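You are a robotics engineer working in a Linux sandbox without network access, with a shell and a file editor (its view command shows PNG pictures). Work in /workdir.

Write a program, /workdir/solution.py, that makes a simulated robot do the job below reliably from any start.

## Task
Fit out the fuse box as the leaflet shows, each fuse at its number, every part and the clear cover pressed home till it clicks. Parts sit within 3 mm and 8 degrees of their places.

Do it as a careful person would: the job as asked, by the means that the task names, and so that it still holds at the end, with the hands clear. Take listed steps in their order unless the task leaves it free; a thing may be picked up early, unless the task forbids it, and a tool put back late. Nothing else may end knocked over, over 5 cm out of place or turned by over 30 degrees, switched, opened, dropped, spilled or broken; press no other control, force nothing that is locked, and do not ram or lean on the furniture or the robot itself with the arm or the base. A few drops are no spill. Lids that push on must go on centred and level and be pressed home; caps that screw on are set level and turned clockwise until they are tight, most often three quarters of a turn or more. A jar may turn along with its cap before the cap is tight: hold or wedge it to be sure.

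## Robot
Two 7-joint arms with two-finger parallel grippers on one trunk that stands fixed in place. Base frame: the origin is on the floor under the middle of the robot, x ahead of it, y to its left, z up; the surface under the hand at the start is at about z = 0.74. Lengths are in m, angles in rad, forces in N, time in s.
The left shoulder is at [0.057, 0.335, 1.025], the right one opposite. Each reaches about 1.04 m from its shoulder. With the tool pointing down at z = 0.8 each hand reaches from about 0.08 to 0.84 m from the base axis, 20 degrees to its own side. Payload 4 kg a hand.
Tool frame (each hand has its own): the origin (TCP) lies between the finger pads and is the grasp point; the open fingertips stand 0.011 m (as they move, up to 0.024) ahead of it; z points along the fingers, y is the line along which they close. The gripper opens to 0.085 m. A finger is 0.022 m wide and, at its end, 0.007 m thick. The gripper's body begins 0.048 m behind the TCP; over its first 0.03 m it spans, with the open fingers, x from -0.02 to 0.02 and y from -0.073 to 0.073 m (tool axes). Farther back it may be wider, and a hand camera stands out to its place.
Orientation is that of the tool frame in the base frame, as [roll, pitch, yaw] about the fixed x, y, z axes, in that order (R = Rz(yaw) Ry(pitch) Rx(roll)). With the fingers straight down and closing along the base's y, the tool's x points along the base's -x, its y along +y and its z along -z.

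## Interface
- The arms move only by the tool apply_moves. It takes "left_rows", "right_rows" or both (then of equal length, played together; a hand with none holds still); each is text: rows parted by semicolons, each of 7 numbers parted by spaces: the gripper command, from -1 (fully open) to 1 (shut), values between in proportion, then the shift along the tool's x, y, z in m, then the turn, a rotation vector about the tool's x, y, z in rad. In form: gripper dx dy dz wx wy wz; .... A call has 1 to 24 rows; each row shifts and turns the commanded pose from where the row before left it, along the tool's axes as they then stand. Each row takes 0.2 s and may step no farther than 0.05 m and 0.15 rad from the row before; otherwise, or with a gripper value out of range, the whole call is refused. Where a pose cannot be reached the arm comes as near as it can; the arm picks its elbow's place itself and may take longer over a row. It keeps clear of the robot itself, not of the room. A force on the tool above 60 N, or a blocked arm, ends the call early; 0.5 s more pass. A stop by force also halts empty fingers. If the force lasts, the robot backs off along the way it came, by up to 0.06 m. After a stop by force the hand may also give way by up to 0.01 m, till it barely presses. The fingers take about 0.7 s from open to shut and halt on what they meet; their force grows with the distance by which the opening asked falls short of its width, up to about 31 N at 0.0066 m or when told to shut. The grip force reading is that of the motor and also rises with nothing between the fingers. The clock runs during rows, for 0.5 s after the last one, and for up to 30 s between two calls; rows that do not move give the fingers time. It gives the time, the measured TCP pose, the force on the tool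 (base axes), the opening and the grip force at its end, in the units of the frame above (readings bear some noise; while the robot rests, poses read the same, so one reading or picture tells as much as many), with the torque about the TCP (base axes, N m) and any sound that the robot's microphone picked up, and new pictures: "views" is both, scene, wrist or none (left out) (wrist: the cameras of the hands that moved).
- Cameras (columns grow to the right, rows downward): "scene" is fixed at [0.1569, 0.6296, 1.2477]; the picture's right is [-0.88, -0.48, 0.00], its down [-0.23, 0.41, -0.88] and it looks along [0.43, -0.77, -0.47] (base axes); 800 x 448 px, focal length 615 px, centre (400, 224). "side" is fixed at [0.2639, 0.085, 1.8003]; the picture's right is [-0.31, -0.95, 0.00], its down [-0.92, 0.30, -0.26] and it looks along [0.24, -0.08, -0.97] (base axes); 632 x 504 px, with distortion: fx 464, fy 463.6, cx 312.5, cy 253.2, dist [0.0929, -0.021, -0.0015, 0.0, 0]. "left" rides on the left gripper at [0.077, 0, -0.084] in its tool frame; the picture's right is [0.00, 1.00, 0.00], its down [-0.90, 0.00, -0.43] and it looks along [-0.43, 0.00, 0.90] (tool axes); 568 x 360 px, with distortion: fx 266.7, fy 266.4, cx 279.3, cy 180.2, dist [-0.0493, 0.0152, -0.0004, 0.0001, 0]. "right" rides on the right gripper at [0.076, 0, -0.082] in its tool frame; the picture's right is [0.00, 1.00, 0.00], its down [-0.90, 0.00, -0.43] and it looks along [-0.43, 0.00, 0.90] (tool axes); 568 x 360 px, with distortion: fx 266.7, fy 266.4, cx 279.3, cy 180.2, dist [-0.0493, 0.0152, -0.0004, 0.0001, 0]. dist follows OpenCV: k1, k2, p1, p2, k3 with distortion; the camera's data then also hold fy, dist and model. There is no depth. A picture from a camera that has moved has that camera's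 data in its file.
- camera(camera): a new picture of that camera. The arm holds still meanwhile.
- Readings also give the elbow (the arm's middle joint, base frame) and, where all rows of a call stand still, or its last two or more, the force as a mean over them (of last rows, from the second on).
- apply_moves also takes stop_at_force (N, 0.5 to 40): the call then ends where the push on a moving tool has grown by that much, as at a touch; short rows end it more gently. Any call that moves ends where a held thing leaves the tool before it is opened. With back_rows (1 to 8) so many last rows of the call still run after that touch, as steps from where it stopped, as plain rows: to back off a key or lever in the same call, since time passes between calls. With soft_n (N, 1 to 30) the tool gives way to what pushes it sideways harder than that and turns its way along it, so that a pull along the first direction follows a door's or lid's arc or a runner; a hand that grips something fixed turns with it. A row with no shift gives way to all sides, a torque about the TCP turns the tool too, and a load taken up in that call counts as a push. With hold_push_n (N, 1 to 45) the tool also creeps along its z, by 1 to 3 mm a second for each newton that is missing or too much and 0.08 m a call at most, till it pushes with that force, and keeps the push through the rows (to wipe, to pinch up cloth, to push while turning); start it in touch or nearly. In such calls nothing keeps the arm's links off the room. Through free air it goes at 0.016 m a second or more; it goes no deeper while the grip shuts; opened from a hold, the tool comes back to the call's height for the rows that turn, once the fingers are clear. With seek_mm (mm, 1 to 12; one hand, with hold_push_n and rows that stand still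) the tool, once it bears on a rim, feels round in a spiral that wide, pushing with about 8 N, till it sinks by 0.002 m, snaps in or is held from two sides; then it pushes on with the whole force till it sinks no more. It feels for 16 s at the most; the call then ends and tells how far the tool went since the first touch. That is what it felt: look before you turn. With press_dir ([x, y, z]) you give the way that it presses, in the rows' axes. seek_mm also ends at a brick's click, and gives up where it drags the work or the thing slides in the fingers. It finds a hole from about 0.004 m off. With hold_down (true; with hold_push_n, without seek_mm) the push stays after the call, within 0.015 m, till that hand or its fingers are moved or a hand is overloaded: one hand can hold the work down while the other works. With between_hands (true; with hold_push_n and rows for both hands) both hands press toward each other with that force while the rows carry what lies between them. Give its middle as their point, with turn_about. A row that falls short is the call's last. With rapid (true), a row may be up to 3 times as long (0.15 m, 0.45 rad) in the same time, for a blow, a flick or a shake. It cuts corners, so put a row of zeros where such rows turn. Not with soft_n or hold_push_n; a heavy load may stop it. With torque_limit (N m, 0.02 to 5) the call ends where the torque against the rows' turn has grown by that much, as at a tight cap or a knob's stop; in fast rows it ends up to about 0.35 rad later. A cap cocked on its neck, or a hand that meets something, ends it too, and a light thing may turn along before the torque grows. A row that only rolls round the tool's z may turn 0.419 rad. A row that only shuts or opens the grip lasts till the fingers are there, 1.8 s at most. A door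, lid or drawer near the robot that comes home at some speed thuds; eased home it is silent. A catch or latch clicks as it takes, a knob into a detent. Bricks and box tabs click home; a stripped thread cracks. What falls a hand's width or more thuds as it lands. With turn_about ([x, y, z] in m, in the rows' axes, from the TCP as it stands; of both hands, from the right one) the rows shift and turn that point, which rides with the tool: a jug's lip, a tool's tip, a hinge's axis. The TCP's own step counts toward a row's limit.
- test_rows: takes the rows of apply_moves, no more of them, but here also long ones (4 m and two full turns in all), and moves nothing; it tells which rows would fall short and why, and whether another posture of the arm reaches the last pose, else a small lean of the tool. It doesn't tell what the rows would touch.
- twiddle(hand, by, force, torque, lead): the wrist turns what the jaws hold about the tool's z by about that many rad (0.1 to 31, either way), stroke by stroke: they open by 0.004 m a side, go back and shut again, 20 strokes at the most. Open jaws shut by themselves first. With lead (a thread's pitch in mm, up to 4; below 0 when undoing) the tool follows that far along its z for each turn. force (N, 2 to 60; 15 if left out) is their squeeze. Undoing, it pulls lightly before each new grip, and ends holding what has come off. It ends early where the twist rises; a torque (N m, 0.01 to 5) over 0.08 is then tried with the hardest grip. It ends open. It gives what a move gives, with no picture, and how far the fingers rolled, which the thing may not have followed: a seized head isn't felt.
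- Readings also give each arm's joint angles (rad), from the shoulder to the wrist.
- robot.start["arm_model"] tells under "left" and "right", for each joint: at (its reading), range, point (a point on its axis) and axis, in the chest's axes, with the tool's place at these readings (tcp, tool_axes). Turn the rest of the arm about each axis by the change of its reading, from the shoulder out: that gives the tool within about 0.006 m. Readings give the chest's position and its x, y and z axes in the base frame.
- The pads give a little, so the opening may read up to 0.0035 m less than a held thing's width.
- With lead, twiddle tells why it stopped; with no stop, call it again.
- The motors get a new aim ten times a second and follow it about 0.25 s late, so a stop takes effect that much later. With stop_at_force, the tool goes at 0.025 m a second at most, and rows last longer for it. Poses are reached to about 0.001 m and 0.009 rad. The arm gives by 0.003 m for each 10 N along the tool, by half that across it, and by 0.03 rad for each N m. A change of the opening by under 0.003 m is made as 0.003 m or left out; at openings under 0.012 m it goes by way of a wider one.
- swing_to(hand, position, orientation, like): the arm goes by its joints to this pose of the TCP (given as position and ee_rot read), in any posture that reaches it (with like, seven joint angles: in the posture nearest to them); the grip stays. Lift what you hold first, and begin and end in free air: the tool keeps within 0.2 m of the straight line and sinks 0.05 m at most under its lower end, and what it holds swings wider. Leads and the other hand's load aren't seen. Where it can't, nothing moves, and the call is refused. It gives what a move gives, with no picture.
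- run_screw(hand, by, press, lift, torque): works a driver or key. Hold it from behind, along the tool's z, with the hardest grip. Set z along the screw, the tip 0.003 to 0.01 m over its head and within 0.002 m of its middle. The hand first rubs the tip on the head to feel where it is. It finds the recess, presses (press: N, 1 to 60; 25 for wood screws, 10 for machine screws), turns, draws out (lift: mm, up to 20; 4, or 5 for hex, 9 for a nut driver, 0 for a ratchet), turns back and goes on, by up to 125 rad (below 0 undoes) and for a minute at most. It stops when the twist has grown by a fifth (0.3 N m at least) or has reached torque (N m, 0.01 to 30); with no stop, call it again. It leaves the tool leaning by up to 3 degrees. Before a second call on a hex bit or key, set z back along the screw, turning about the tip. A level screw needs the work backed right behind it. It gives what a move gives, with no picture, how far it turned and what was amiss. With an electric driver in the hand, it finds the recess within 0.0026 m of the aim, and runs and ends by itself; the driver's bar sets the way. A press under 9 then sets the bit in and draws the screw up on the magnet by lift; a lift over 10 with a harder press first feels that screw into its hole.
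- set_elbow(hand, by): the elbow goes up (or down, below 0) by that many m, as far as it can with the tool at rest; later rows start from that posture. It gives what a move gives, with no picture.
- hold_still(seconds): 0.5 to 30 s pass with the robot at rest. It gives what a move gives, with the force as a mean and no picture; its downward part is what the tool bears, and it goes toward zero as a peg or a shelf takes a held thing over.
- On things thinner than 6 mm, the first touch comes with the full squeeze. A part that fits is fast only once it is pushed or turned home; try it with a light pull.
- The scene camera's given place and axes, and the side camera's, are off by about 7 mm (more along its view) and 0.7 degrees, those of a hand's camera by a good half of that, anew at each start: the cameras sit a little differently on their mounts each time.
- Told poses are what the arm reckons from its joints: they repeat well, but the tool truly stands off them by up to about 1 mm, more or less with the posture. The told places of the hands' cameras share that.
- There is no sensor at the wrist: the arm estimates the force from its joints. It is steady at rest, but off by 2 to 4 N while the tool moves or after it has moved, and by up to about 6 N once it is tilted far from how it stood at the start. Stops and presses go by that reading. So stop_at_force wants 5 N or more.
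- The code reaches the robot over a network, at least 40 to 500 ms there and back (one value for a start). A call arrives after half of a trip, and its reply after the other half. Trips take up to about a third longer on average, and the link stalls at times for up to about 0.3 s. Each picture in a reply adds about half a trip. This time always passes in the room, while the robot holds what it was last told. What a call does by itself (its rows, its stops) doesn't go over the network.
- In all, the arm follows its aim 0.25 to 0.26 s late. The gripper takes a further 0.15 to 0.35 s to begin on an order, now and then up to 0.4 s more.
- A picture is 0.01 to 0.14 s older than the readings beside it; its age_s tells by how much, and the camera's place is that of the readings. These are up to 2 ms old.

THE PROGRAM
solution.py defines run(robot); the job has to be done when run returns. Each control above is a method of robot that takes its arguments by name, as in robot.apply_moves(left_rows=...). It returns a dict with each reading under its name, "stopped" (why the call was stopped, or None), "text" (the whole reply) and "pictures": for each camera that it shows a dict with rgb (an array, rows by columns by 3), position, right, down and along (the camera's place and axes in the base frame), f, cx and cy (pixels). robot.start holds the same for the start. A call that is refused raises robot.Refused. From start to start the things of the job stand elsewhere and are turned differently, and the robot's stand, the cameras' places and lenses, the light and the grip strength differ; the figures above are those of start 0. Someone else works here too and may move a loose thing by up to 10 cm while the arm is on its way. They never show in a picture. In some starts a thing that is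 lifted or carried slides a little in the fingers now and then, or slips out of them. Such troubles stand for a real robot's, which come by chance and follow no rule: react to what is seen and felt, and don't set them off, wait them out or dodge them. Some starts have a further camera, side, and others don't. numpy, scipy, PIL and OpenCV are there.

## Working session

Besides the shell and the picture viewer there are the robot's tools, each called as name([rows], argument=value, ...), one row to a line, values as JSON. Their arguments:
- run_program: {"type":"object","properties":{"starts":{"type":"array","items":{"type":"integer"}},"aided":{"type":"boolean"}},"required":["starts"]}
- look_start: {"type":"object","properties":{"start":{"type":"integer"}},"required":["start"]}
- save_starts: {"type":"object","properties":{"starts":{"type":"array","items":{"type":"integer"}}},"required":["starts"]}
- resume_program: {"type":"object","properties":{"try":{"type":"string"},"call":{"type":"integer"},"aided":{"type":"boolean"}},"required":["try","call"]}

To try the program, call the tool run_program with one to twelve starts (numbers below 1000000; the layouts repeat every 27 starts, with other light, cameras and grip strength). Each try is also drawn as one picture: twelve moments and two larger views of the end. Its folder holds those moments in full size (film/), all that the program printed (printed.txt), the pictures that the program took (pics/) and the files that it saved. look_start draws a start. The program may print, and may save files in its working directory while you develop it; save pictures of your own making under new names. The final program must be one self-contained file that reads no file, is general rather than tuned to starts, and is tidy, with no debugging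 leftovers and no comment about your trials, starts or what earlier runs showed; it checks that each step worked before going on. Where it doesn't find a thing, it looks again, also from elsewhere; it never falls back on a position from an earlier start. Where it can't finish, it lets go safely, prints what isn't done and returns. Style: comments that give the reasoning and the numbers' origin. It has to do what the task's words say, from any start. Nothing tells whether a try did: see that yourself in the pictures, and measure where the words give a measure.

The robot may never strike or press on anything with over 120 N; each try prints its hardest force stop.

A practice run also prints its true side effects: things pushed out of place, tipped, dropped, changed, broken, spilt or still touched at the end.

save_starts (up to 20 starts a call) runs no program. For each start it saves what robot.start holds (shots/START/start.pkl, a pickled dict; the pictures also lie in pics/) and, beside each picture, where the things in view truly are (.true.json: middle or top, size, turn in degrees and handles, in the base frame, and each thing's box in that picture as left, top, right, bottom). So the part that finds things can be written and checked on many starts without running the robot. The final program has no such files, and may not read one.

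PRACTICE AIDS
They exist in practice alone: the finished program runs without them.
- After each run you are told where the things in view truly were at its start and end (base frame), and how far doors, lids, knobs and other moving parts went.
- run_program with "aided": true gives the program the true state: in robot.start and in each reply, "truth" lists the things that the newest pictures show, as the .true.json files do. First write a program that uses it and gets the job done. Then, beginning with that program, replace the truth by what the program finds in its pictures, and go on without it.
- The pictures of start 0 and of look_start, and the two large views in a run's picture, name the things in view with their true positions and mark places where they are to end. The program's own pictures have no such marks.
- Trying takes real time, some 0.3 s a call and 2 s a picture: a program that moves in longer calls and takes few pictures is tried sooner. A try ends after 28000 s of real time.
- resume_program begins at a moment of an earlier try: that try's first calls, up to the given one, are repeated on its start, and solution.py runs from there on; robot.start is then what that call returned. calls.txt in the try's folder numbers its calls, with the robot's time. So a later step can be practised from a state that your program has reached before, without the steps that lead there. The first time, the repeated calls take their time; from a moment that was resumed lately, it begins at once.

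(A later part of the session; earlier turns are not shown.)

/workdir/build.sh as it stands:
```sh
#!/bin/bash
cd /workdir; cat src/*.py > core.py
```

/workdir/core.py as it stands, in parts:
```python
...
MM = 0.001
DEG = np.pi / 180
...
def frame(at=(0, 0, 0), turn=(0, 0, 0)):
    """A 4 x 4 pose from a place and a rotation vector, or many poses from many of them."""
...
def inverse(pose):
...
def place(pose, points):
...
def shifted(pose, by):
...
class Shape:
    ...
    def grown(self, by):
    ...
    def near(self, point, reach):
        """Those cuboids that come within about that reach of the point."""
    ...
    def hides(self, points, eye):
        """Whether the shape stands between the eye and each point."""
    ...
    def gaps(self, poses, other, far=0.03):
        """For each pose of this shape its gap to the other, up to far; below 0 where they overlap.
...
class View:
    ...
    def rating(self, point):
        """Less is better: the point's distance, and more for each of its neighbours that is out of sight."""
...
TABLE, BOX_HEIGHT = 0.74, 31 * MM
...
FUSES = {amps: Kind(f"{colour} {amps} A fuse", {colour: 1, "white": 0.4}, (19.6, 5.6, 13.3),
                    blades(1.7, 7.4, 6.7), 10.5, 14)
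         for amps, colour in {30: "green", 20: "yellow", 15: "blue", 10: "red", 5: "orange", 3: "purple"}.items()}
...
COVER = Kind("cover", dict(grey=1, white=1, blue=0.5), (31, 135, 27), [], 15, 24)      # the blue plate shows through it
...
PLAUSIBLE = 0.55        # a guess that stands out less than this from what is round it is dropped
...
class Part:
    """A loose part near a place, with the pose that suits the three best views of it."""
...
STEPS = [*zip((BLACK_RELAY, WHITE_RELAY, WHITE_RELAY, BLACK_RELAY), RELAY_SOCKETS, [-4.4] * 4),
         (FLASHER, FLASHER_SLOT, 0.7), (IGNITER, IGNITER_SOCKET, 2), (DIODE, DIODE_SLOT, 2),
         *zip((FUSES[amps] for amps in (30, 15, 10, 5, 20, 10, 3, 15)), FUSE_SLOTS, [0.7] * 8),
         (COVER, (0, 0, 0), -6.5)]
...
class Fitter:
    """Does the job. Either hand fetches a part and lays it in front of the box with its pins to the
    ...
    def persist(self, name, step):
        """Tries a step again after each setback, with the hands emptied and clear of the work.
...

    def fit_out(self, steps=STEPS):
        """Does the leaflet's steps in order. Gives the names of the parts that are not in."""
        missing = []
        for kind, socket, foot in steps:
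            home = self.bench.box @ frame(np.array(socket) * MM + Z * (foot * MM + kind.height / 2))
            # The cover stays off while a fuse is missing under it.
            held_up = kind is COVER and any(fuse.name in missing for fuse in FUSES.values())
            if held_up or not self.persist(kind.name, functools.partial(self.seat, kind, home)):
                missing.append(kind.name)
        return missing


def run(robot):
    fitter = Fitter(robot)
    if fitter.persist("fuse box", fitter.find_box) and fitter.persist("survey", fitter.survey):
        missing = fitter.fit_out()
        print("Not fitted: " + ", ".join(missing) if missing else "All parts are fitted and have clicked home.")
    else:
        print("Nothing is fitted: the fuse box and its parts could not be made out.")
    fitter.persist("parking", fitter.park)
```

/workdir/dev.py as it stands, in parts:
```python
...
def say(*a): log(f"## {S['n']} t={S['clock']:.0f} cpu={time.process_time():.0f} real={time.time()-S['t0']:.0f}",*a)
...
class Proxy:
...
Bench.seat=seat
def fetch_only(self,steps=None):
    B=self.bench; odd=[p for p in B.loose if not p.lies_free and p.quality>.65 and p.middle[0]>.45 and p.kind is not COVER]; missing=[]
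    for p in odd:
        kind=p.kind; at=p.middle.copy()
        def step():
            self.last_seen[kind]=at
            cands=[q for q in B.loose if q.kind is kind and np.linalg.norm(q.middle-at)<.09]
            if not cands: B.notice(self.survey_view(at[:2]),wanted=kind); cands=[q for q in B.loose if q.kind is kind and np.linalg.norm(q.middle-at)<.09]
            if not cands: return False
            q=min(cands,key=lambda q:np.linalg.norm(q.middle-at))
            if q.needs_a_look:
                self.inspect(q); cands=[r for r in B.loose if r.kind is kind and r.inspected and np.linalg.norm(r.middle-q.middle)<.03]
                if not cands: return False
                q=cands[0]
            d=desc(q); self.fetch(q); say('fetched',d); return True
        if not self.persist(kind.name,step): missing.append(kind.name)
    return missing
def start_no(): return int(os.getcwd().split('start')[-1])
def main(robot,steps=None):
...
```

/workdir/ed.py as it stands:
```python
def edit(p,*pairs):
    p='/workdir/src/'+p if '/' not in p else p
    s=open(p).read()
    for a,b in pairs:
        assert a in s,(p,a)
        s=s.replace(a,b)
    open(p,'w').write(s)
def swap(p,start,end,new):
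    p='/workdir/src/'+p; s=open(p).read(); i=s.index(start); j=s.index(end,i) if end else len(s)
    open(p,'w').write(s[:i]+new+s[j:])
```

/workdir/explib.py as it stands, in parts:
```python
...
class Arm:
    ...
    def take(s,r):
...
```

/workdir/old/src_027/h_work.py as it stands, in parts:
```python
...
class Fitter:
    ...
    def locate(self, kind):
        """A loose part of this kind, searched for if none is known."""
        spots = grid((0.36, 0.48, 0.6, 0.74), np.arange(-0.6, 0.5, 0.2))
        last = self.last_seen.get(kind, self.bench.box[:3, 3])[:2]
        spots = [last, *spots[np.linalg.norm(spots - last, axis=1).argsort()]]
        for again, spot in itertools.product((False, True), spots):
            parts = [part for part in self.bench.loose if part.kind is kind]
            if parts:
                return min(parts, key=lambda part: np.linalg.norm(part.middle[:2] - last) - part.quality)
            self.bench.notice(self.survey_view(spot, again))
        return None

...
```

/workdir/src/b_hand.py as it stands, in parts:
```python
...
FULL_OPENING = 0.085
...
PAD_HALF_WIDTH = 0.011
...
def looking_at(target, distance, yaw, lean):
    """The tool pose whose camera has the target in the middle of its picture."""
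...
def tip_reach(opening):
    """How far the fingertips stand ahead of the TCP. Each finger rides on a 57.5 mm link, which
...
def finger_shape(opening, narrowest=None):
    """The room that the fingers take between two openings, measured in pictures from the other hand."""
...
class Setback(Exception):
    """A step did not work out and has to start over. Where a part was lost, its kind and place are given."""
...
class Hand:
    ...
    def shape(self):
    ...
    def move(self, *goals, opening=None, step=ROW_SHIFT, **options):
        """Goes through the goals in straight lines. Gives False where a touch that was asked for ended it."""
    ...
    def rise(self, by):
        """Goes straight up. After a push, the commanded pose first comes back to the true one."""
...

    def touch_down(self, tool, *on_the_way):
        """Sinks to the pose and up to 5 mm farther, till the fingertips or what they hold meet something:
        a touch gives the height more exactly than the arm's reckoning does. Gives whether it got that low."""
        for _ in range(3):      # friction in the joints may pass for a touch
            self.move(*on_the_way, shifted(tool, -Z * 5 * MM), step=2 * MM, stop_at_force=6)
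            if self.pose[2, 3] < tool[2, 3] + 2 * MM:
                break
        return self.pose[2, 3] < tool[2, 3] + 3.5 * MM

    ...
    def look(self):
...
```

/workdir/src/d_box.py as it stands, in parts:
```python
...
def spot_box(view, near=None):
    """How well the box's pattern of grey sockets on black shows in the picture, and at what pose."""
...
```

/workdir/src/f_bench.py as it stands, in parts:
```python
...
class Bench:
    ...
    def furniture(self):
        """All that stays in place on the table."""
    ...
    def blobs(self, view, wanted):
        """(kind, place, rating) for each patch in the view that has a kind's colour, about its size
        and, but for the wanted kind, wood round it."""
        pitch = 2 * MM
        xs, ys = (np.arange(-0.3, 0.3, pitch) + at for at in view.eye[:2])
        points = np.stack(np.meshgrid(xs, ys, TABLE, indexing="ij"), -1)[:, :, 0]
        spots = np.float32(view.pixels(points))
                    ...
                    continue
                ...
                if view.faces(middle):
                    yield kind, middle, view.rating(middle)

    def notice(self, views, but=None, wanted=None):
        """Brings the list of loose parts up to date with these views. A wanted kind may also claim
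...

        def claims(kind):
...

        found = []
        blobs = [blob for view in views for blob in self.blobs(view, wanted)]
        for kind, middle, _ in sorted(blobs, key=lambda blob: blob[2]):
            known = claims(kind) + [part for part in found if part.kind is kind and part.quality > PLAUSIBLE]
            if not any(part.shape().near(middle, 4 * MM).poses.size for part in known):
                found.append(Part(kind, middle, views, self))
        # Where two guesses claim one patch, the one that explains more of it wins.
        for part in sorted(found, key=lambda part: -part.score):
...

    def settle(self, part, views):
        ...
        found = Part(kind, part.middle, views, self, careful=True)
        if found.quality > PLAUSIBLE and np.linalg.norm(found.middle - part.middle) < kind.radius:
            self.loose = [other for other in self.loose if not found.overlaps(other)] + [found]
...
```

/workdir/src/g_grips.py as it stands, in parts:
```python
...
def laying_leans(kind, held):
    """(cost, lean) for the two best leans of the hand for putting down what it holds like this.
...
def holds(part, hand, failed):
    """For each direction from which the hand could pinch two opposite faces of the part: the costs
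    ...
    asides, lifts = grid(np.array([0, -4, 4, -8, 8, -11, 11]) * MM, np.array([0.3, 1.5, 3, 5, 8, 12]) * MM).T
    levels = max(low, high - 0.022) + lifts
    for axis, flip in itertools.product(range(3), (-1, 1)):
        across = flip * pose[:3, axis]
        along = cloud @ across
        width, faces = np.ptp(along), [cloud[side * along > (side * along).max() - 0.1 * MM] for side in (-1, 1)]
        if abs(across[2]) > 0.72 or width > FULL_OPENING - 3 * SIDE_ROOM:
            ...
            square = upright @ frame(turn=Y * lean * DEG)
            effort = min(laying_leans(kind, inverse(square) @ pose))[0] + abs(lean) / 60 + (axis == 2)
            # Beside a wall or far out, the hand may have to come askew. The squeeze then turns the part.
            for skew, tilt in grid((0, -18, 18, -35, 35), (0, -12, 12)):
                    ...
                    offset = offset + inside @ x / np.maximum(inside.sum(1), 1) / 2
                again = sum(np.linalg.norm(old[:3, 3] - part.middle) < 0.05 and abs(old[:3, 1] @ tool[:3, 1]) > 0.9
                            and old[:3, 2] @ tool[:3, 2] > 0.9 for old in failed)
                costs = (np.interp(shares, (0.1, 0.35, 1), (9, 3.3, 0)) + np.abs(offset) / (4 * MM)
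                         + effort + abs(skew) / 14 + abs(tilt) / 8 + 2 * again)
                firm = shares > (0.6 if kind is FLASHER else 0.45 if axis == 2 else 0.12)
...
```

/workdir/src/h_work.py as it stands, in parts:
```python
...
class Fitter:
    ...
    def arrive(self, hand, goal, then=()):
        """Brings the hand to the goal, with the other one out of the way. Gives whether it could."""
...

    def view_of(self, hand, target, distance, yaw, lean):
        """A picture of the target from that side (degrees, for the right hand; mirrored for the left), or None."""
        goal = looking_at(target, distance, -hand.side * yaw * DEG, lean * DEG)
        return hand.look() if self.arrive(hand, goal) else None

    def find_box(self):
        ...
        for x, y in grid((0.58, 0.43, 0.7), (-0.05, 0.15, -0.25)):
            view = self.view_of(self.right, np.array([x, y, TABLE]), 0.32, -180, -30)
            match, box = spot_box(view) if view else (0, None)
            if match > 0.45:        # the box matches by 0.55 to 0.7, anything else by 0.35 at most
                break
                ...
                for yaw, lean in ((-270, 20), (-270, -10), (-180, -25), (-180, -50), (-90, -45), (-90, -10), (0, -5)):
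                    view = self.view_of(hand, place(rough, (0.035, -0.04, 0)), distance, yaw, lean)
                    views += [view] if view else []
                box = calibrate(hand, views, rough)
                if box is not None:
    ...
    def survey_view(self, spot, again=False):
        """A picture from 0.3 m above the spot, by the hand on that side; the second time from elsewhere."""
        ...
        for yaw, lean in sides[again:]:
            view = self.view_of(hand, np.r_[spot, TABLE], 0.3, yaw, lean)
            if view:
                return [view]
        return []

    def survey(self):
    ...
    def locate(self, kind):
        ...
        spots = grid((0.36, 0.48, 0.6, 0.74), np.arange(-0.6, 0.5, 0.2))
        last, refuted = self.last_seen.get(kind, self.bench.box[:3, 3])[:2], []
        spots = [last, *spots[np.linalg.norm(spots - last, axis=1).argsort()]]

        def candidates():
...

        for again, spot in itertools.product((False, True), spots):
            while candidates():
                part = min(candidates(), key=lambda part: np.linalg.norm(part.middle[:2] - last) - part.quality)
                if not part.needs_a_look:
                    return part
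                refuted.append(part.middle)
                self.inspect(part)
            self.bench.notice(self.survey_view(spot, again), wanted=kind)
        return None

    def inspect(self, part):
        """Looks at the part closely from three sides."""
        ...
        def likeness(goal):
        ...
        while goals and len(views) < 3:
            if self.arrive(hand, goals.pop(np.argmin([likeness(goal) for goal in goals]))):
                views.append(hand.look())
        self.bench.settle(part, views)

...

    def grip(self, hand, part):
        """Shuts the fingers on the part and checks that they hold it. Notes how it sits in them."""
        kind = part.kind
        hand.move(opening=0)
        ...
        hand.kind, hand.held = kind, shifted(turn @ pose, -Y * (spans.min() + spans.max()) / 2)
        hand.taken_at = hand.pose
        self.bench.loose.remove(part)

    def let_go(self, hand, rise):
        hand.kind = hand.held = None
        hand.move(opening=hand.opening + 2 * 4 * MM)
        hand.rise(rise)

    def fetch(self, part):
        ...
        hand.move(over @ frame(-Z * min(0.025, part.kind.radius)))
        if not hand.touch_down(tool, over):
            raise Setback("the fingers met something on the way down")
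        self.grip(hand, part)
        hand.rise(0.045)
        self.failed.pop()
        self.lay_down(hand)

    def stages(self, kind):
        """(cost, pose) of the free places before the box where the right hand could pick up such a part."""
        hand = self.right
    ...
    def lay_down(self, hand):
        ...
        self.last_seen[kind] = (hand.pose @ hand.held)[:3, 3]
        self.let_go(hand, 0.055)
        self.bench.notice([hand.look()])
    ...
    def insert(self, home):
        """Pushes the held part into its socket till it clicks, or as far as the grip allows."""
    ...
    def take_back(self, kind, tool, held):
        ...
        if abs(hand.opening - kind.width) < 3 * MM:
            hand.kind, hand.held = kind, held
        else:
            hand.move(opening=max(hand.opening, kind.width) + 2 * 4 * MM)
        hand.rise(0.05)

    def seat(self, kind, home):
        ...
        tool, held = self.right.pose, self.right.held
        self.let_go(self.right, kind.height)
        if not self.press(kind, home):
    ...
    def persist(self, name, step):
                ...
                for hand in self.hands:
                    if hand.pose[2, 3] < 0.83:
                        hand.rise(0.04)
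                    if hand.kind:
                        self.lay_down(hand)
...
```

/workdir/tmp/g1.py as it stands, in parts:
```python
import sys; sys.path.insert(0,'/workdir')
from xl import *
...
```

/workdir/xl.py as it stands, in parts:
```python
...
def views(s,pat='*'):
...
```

```bash
cd /workdir && cp -r src old/src_033 && cat > tmp/e40.py <<'EOF'
import sys; sys.path.insert(0,'/workdir')
from ed import *
edit('b_hand.py',
('''    def touch_down(self, tool, *on_the_way):
        """Sinks to the pose and up to 5 mm farther, till the fingertips or what they hold meet something:
        a touch gives the height more exactly than the arm's reckoning does. Gives whether it got that low."""
        for _ in range(3):      # friction in the joints may pass for a touch
            self.move(*on_the_way, shifted(tool, -Z * 5 * MM), step=2 * MM, stop_at_force=6)
''','''    def let_go(self, rise):
        self.kind = self.held = None
        self.move(opening=self.opening + 2 * 4 * MM)
        self.rise(rise)

    def draw_up(self, by):
        """Lifts what it holds. A part that is wedged in is rocked and pulled, as hard as the grip bears."""
        free = shifted(self.pose, Z * 0.012 - self.lead)
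        self.lead = np.zeros(3)
        if not self.move(free, stop_at_force=14):
            for force in (20, 28, 35):
                rocking = [self.pose @ frame(X * MM * aside) for aside in (3, 6, 3, -3, -6, -3) * 2]
                self.move(*rocking, self.pose, hold_push_n=force, press_dir=self.pose[2, :3].tolist())
                if self.pose[2, 3] > free[2, 3]:
                    break
            else:
                self.let_go(by)
                raise Setback("it is wedged in")
        self.rise(max(0, free[2, 3] + by - 0.012 - self.pose[2, 3]))

    def touch_down(self, tool, *on_the_way, farther=5 * MM):
        """Sinks to the pose and a little farther, till the fingertips or what they hold meet something:
        a touch gives the height more exactly than the arm's reckoning does. Gives whether it got that low."""
        for _ in range(3):      # friction in the joints may pass for a touch
            self.move(*on_the_way, shifted(tool, -Z * farther), step=2 * MM, stop_at_force=6)
'''))
edit('h_work.py',
('''    def view_of(self, hand, target, distance, yaw, lean):
        """A picture of the target from that side (degrees, for the right hand; mirrored for the left), or None."""
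        goal = looking_at(target, distance, -hand.side * yaw * DEG, lean * DEG)
        return hand.look() if self.arrive(hand, goal) else None
''','''    def view_from(self, hand, goal):
        """A list with the picture from that tool pose, or an empty one. Shut fingers would hide its middle."""
        hand.asked = FULL_OPENING
        return [hand.look()] if self.arrive(hand, goal) else []

    def view_of(self, hand, target, distance, yaw, lean):
        """The same for a target and a side (degrees, for the right hand; mirrored for the left)."""
        return self.view_from(hand, looking_at(target, distance, -hand.side * yaw * DEG, lean * DEG))
'''),
('''            view = self.view_of(self.right, np.array([x, y, TABLE]), 0.32, -180, -30)
            match, box = spot_box(view) if view else (0, None)
''','''            views = self.view_of(self.right, np.array([x, y, TABLE]), 0.32, -180, -30)
            match, box = spot_box(*views) if views else (0, None)
'''),
('''                    view = self.view_of(hand, place(rough, (0.035, -0.04, 0)), distance, yaw, lean)
                    views += [view] if view else []
''','''                    views += self.view_of(hand, place(rough, (0.035, -0.04, 0)), distance, yaw, lean)
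'''),
('''            view = self.view_of(hand, np.r_[spot, TABLE], 0.3, yaw, lean)
            if view:
                return [view]
        return []
''','''            views = self.view_of(hand, np.r_[spot, TABLE], 0.3, yaw, lean)
            if views:
                break
        return views
'''),
('''        last, refuted = self.last_seen.get(kind, self.bench.box[:3, 3])[:2], []
''','''        last = self.last_seen.get(kind, self.bench.box[:3, 3])[:2]
'''),
('''        for again, spot in itertools.product((False, True), spots):
            while candidates():
                part = min(candidates(), key=lambda part: np.linalg.norm(part.middle[:2] - last) - part.quality)
                if not part.needs_a_look:
                    return part
                refuted.append(part.middle)
                self.inspect(part)
            self.bench.notice(self.survey_view(spot, again), wanted=kind)
        return None
''','''        for again in (False, True):
            refuted = []
            for spot in spots:
                while candidates():
                    part = min(candidates(), key=lambda part: np.linalg.norm(part.middle[:2] - last) - part.quality)
                    if not part.needs_a_look:
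                        return part
                    refuted.append(part.middle)
                    self.inspect(part)
                self.bench.notice(self.survey_view(spot, again), wanted=kind)
        return None
'''),
('''            if self.arrive(hand, goals.pop(np.argmin([likeness(goal) for goal in goals]))):
                views.append(hand.look())
''','''            views += self.view_from(hand, goals.pop(np.argmin([likeness(goal) for goal in goals])))
'''),
('''    def grip(self, hand, part):
        """Shuts the fingers on the part and checks that they hold it. Notes how it sits in them."""
''','''    def take(self, hand, part):
        """Shuts the fingers on the part, checks that they hold it, notes how it sits in them and lifts it."""
'''),
('''        hand.taken_at = hand.pose
        self.bench.loose.remove(part)

    def let_go(self, hand, rise):
        hand.kind = hand.held = None
        hand.move(opening=hand.opening + 2 * 4 * MM)
        hand.rise(rise)
''','''        hand.taken_at = hand.pose
        hand.draw_up(0.045)
        self.bench.loose.remove(part)
'''),
('''        if not hand.touch_down(tool, over):
            raise Setback("the fingers met something on the way down")
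        self.grip(hand, part)
        hand.rise(0.045)
''','''        # Open fingers that straddle a rack meet nothing, and must not sink so far that they shut on it.
        lower, fixtures = frame(np.outer(np.arange(1, 6), -Z * MM)) @ tool, self.bench.fixtures()
        stopped = finger_shape(hand.opening).grown((-2 * MM, -2 * MM, 0)).gaps(lower, fixtures) < 0
        clear = finger_shape(hand.opening, 0).gaps(lower, self.bench.furniture()) > MM
        if not hand.touch_down(tool, over, farther=np.cumprod(stopped | clear).sum() * MM):
            raise Setback("the fingers met something on the way down")
        self.take(hand, part)
'''),
('self.let_go(hand, 0.055)','hand.let_go(0.055)'),
('self.let_go(self.right, kind.height)','self.right.let_go(kind.height)'),
('''        self.grip(hand, part)
        if kind is not COVER:
            corner = place(hand.pose, (-PAD_HALF_WIDTH, 0, tip_reach(kind.width)))
            pose = hand.pose @ hand.held
            hand.held = inverse(hand.pose) @ shifted(pose, Z * (corner[2] + kind.thickness / 2 - pose[2, 3]))
        hand.rise(0.045)
''','''        self.take(hand, part)
        if kind is not COVER:       # the fingertips' corners and the part's side were both on the table
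            corner = place(hand.taken_at, (-PAD_HALF_WIDTH, 0, tip_reach(kind.width)))
            pose = hand.taken_at @ hand.held
            hand.held = inverse(hand.taken_at) @ shifted(pose, Z * (corner[2] + kind.thickness / 2 - pose[2, 3]))
'''),
('''            hand.kind, hand.held = kind, held
        else:
            hand.move(opening=max(hand.opening, kind.width) + 2 * 4 * MM)
        hand.rise(0.05)
''','''            hand.kind, hand.held = kind, held
            hand.draw_up(0.05)
        else:
            hand.let_go(0.05)
'''),
('''                    if hand.pose[2, 3] < 0.83:
                        hand.rise(0.04)
''','''                    if hand.pose[2, 3] < 0.83:
                        (hand.draw_up if hand.kind else hand.rise)(0.04)
'''),
)
edit('f_bench.py',
('''        """(kind, place, rating) for each patch in the view that has a kind's colour, about its size
        and, but for the wanted kind, wood round it."""''','''        """The kind and place of each patch in the view that has a kind's colour, about its size
        and, but for the wanted kind, wood round it."""'''),
('yield kind, middle, view.rating(middle)','yield kind, middle'),
('''        blobs = [blob for view in views for blob in self.blobs(view, wanted)]
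        for kind, middle, _ in sorted(blobs, key=lambda blob: blob[2]):
            known = claims(kind) + [part for part in found if part.kind is kind and part.quality > PLAUSIBLE]
            if not any(part.shape().near(middle, 4 * MM).poses.size for part in known):
                found.append(Part(kind, middle, views, self))
''','''        blobs = [(view, kind, middle) for view in views for kind, middle in self.blobs(view, wanted)]
        for view, kind, middle in sorted(blobs, key=lambda blob: blob[0].rating(blob[2])):
            known = claims(kind) + [part for part in found if part.kind is kind and part.quality > PLAUSIBLE]
            if not any(part.shape().near(middle, 4 * MM).poses.size or part.shape().hides(middle[None], view.eye)[0]
                       for part in known):
                found.append(Part(kind, middle, views, self))
'''),
('np.linalg.norm(found.middle - part.middle) < kind.radius','np.linalg.norm((found.middle - part.middle)[:2]) < 1.3 * kind.radius'))
edit('g_grips.py',
('''    levels = max(low, high - 0.022) + lifts
''','''    levels = max(low, high - 0.022) + lifts
    # With each grip that has failed here, a firm hold counts for more against an easy way to lay the part down.
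    failed = [old for old in failed if np.linalg.norm(old[:3, 3] - part.middle) < 0.05]
    care = 1 + len(failed)
'''),
('''            effort = min(laying_leans(kind, inverse(square) @ pose))[0] + abs(lean) / 60 + (axis == 2)
''','''            effort = min(laying_leans(kind, inverse(square) @ pose))[0] / care + abs(lean) / 60 + (axis == 2)
'''),
('''                again = sum(np.linalg.norm(old[:3, 3] - part.middle) < 0.05 and abs(old[:3, 1] @ tool[:3, 1]) > 0.9
                            and old[:3, 2] @ tool[:3, 2] > 0.9 for old in failed)
''','''                again = sum(abs(old[:3, 1] @ tool[:3, 1]) > 0.9 and old[:3, 2] @ tool[:3, 2] > 0.96 for old in failed)
'''),
('+ 2 * again)','+ 2 * again / care)'))
EOF
python tmp/e40.py && ./build.sh && cat tmp/g1.py && python tmp/g1.py 6 23 14 2>&1 | tail -30
```

```text
import sys; sys.path.insert(0,'/workdir')
from xl import *
import dev
class Rb: start=pickle.load(open('/workdir/shots/0/start.pkl','rb'))
for s in map(int,sys.argv[1:]):
    F=Fitter(Rb); hs=hands(s); B=F.bench=Bench(hs['right'].box,[])
    f=f'/workdir/tmp/parts{s}.pkl'
    if not os.path.exists(f): continue
    P,a,b=pickle.load(open(f,'rb')); B.leaflet=Shape(a,b)
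    for k,pose,r in P:
        p=Part.__new__(Part); p.kind=KINDS[k]; p.pose=pose; p.r=r; B.loose.append(p)
    t0=time.time(); cs=[]
    for p in B.loose:
        h=F.hands_for(p.middle)[0]; box=hs[h.name].box
        G=dev._fg(p,h,B.clutter(p)+(HARDWARE+RACKS).moved(box)+B.leaflet,[])
        if not G: print(s,'  NONE',p.kind.name,p.r,p.middle); continue
        c,T,o=G[0]
        if c>3.2: print(s,'  ',p.kind.name,p.r,p.middle*1e3,f'cost {c:.1f} n {len(G)}',dev.gdesc(p,T,o))
        else: cs.append(round(c,1))
    print(s,f'{time.time()-t0:.0f}s',*cs)
6    red 10 A fuse free [539.6 297.3 762.7] cost 4.5 n 16 axis 0 off 0 lean 40 tilt -6 open 32 tiplow 756.7 aside -8
6    white relay flat [ 675.8 -196.3  747.6] cost 6.6 n 16 axis 2 off 12 lean 12 tilt 12 open 41 tiplow 741.6 aside 0
6 3s 1.7 1.1 1.1 1.1 1.1 1.1 1.1 1.0 1.0 1.0 3.0 3.2 1.0 2.1
23    yellow 20 A fuse free [543.4 186.8 762.8] cost 4.5 n 16 axis 0 off 0 lean 20 tilt 4 open 32 tiplow 757.3 aside 8
23    diode free [ 668.7 -215.3  749.6] cost 9.8 n 16 axis 0 off 18 lean 40 tilt 5 open 27 tiplow 744.9 aside 11
23 3s 1.1 1.1 1.1 1.1 1.1 1.1 1.1 1.0 1.0 2.2 1.0 1.8 1.0 2.1
14    green 30 A fuse free [678.2 299.8 760.2] cost 4.8 n 16 axis 0 off 0 lean 20 tilt -0 open 32 tiplow 757.0 aside 8
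14    red 10 A fuse free [578.4 300.  761.8] cost 4.3 n 16 axis 0 off 0 lean 20 tilt 1 open 32 tiplow 756.8 aside 8
14    diode flat [755.8  -4.6 745. ] cost 4.1 n 16 axis 2 off 0 lean 20 tilt -0 open 36 tiplow 740.9 aside -4
14    cover up [778.1 232.7 753.5] cost 3.7 n 16 axis 0 off 0 lean 20 tilt 0 open 43 tiplow 746.6 aside -8
14 2s 1.1 2.4 1.1 1.1 1.1 1.1 1.0 1.0 1.0 2.8 2.7 1.0
```

```bash
cd /workdir && cat > tmp/e41.py <<'EOF'
import sys; sys.path.insert(0,'/workdir')
from ed import *
edit('b_hand.py',
('''        free = shifted(self.pose, Z * 0.012 - self.lead)
        self.lead = np.zeros(3)
        if not self.move(free, stop_at_force=14):
''','''        bottom = self.pose[2, 3]
        if not self.move(shifted(self.pose, Z * 0.012), stop_at_force=14):
'''),
('if self.pose[2, 3] > free[2, 3]:','if self.pose[2, 3] > bottom + 0.012:'),
('self.rise(max(0, free[2, 3] + by - 0.012 - self.pose[2, 3]))','self.rise(max(0, bottom + by - self.pose[2, 3]))'))
swap('h_work.py','    def fit_out(self',None,'''    def fit_out(self, steps=STEPS):
        """Does the steps in order. Gives those that are not done."""
        undone = []
        for kind, socket, foot in steps:
            home = self.bench.box @ frame(np.array(socket) * MM + Z * (foot * MM + kind.height / 2))
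            # The cover stays off while a fuse is missing under it.
            held_up = kind is COVER and any(step[0] in FUSES.values() for step in undone)
            if held_up or not self.persist(kind.name, functools.partial(self.seat, kind, home)):
                undone.append((kind, socket, foot))
        return undone


def run(robot):
    fitter = Fitter(robot)
    if fitter.persist("fuse box", fitter.find_box) and fitter.persist("survey", fitter.survey):
        undone = fitter.fit_out()
        undone = fitter.fit_out(undone)     # a part that was hemmed in or hidden may lie free by now
        names = ", ".join(kind.name for kind, _, _ in undone)
        print(f"Not fitted: {names}." if undone else "All parts are fitted and have clicked home.")
    else:
        print("Nothing is fitted: the fuse box and its parts could not be made out.")
    fitter.persist("parking", fitter.park)
''')
edit('./dev.py',('''def fetch_only(self,steps=None):
''','''def fetch_only(self,steps=None):
    if steps is not None: return []
'''),('''missing.append(kind.name)
    return missing''','''say('MISSING',kind.name)
    return []'''))
EOF
python tmp/e41.py && ./build.sh && python -m pyflakes core.py 2>&1 | head; cat > solution.py <<'EOF'
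import sys; sys.path.insert(0,'/workdir')
import dev
def run(robot): dev.main(robot)
EOF
python -c "import solution"; df -h /workdir | tail -1; du -sh runs
```

```text
python3.13: No module named pyflakes
/dev/vda        252G  5.3G   76G   7% /
3.7G	runs
```

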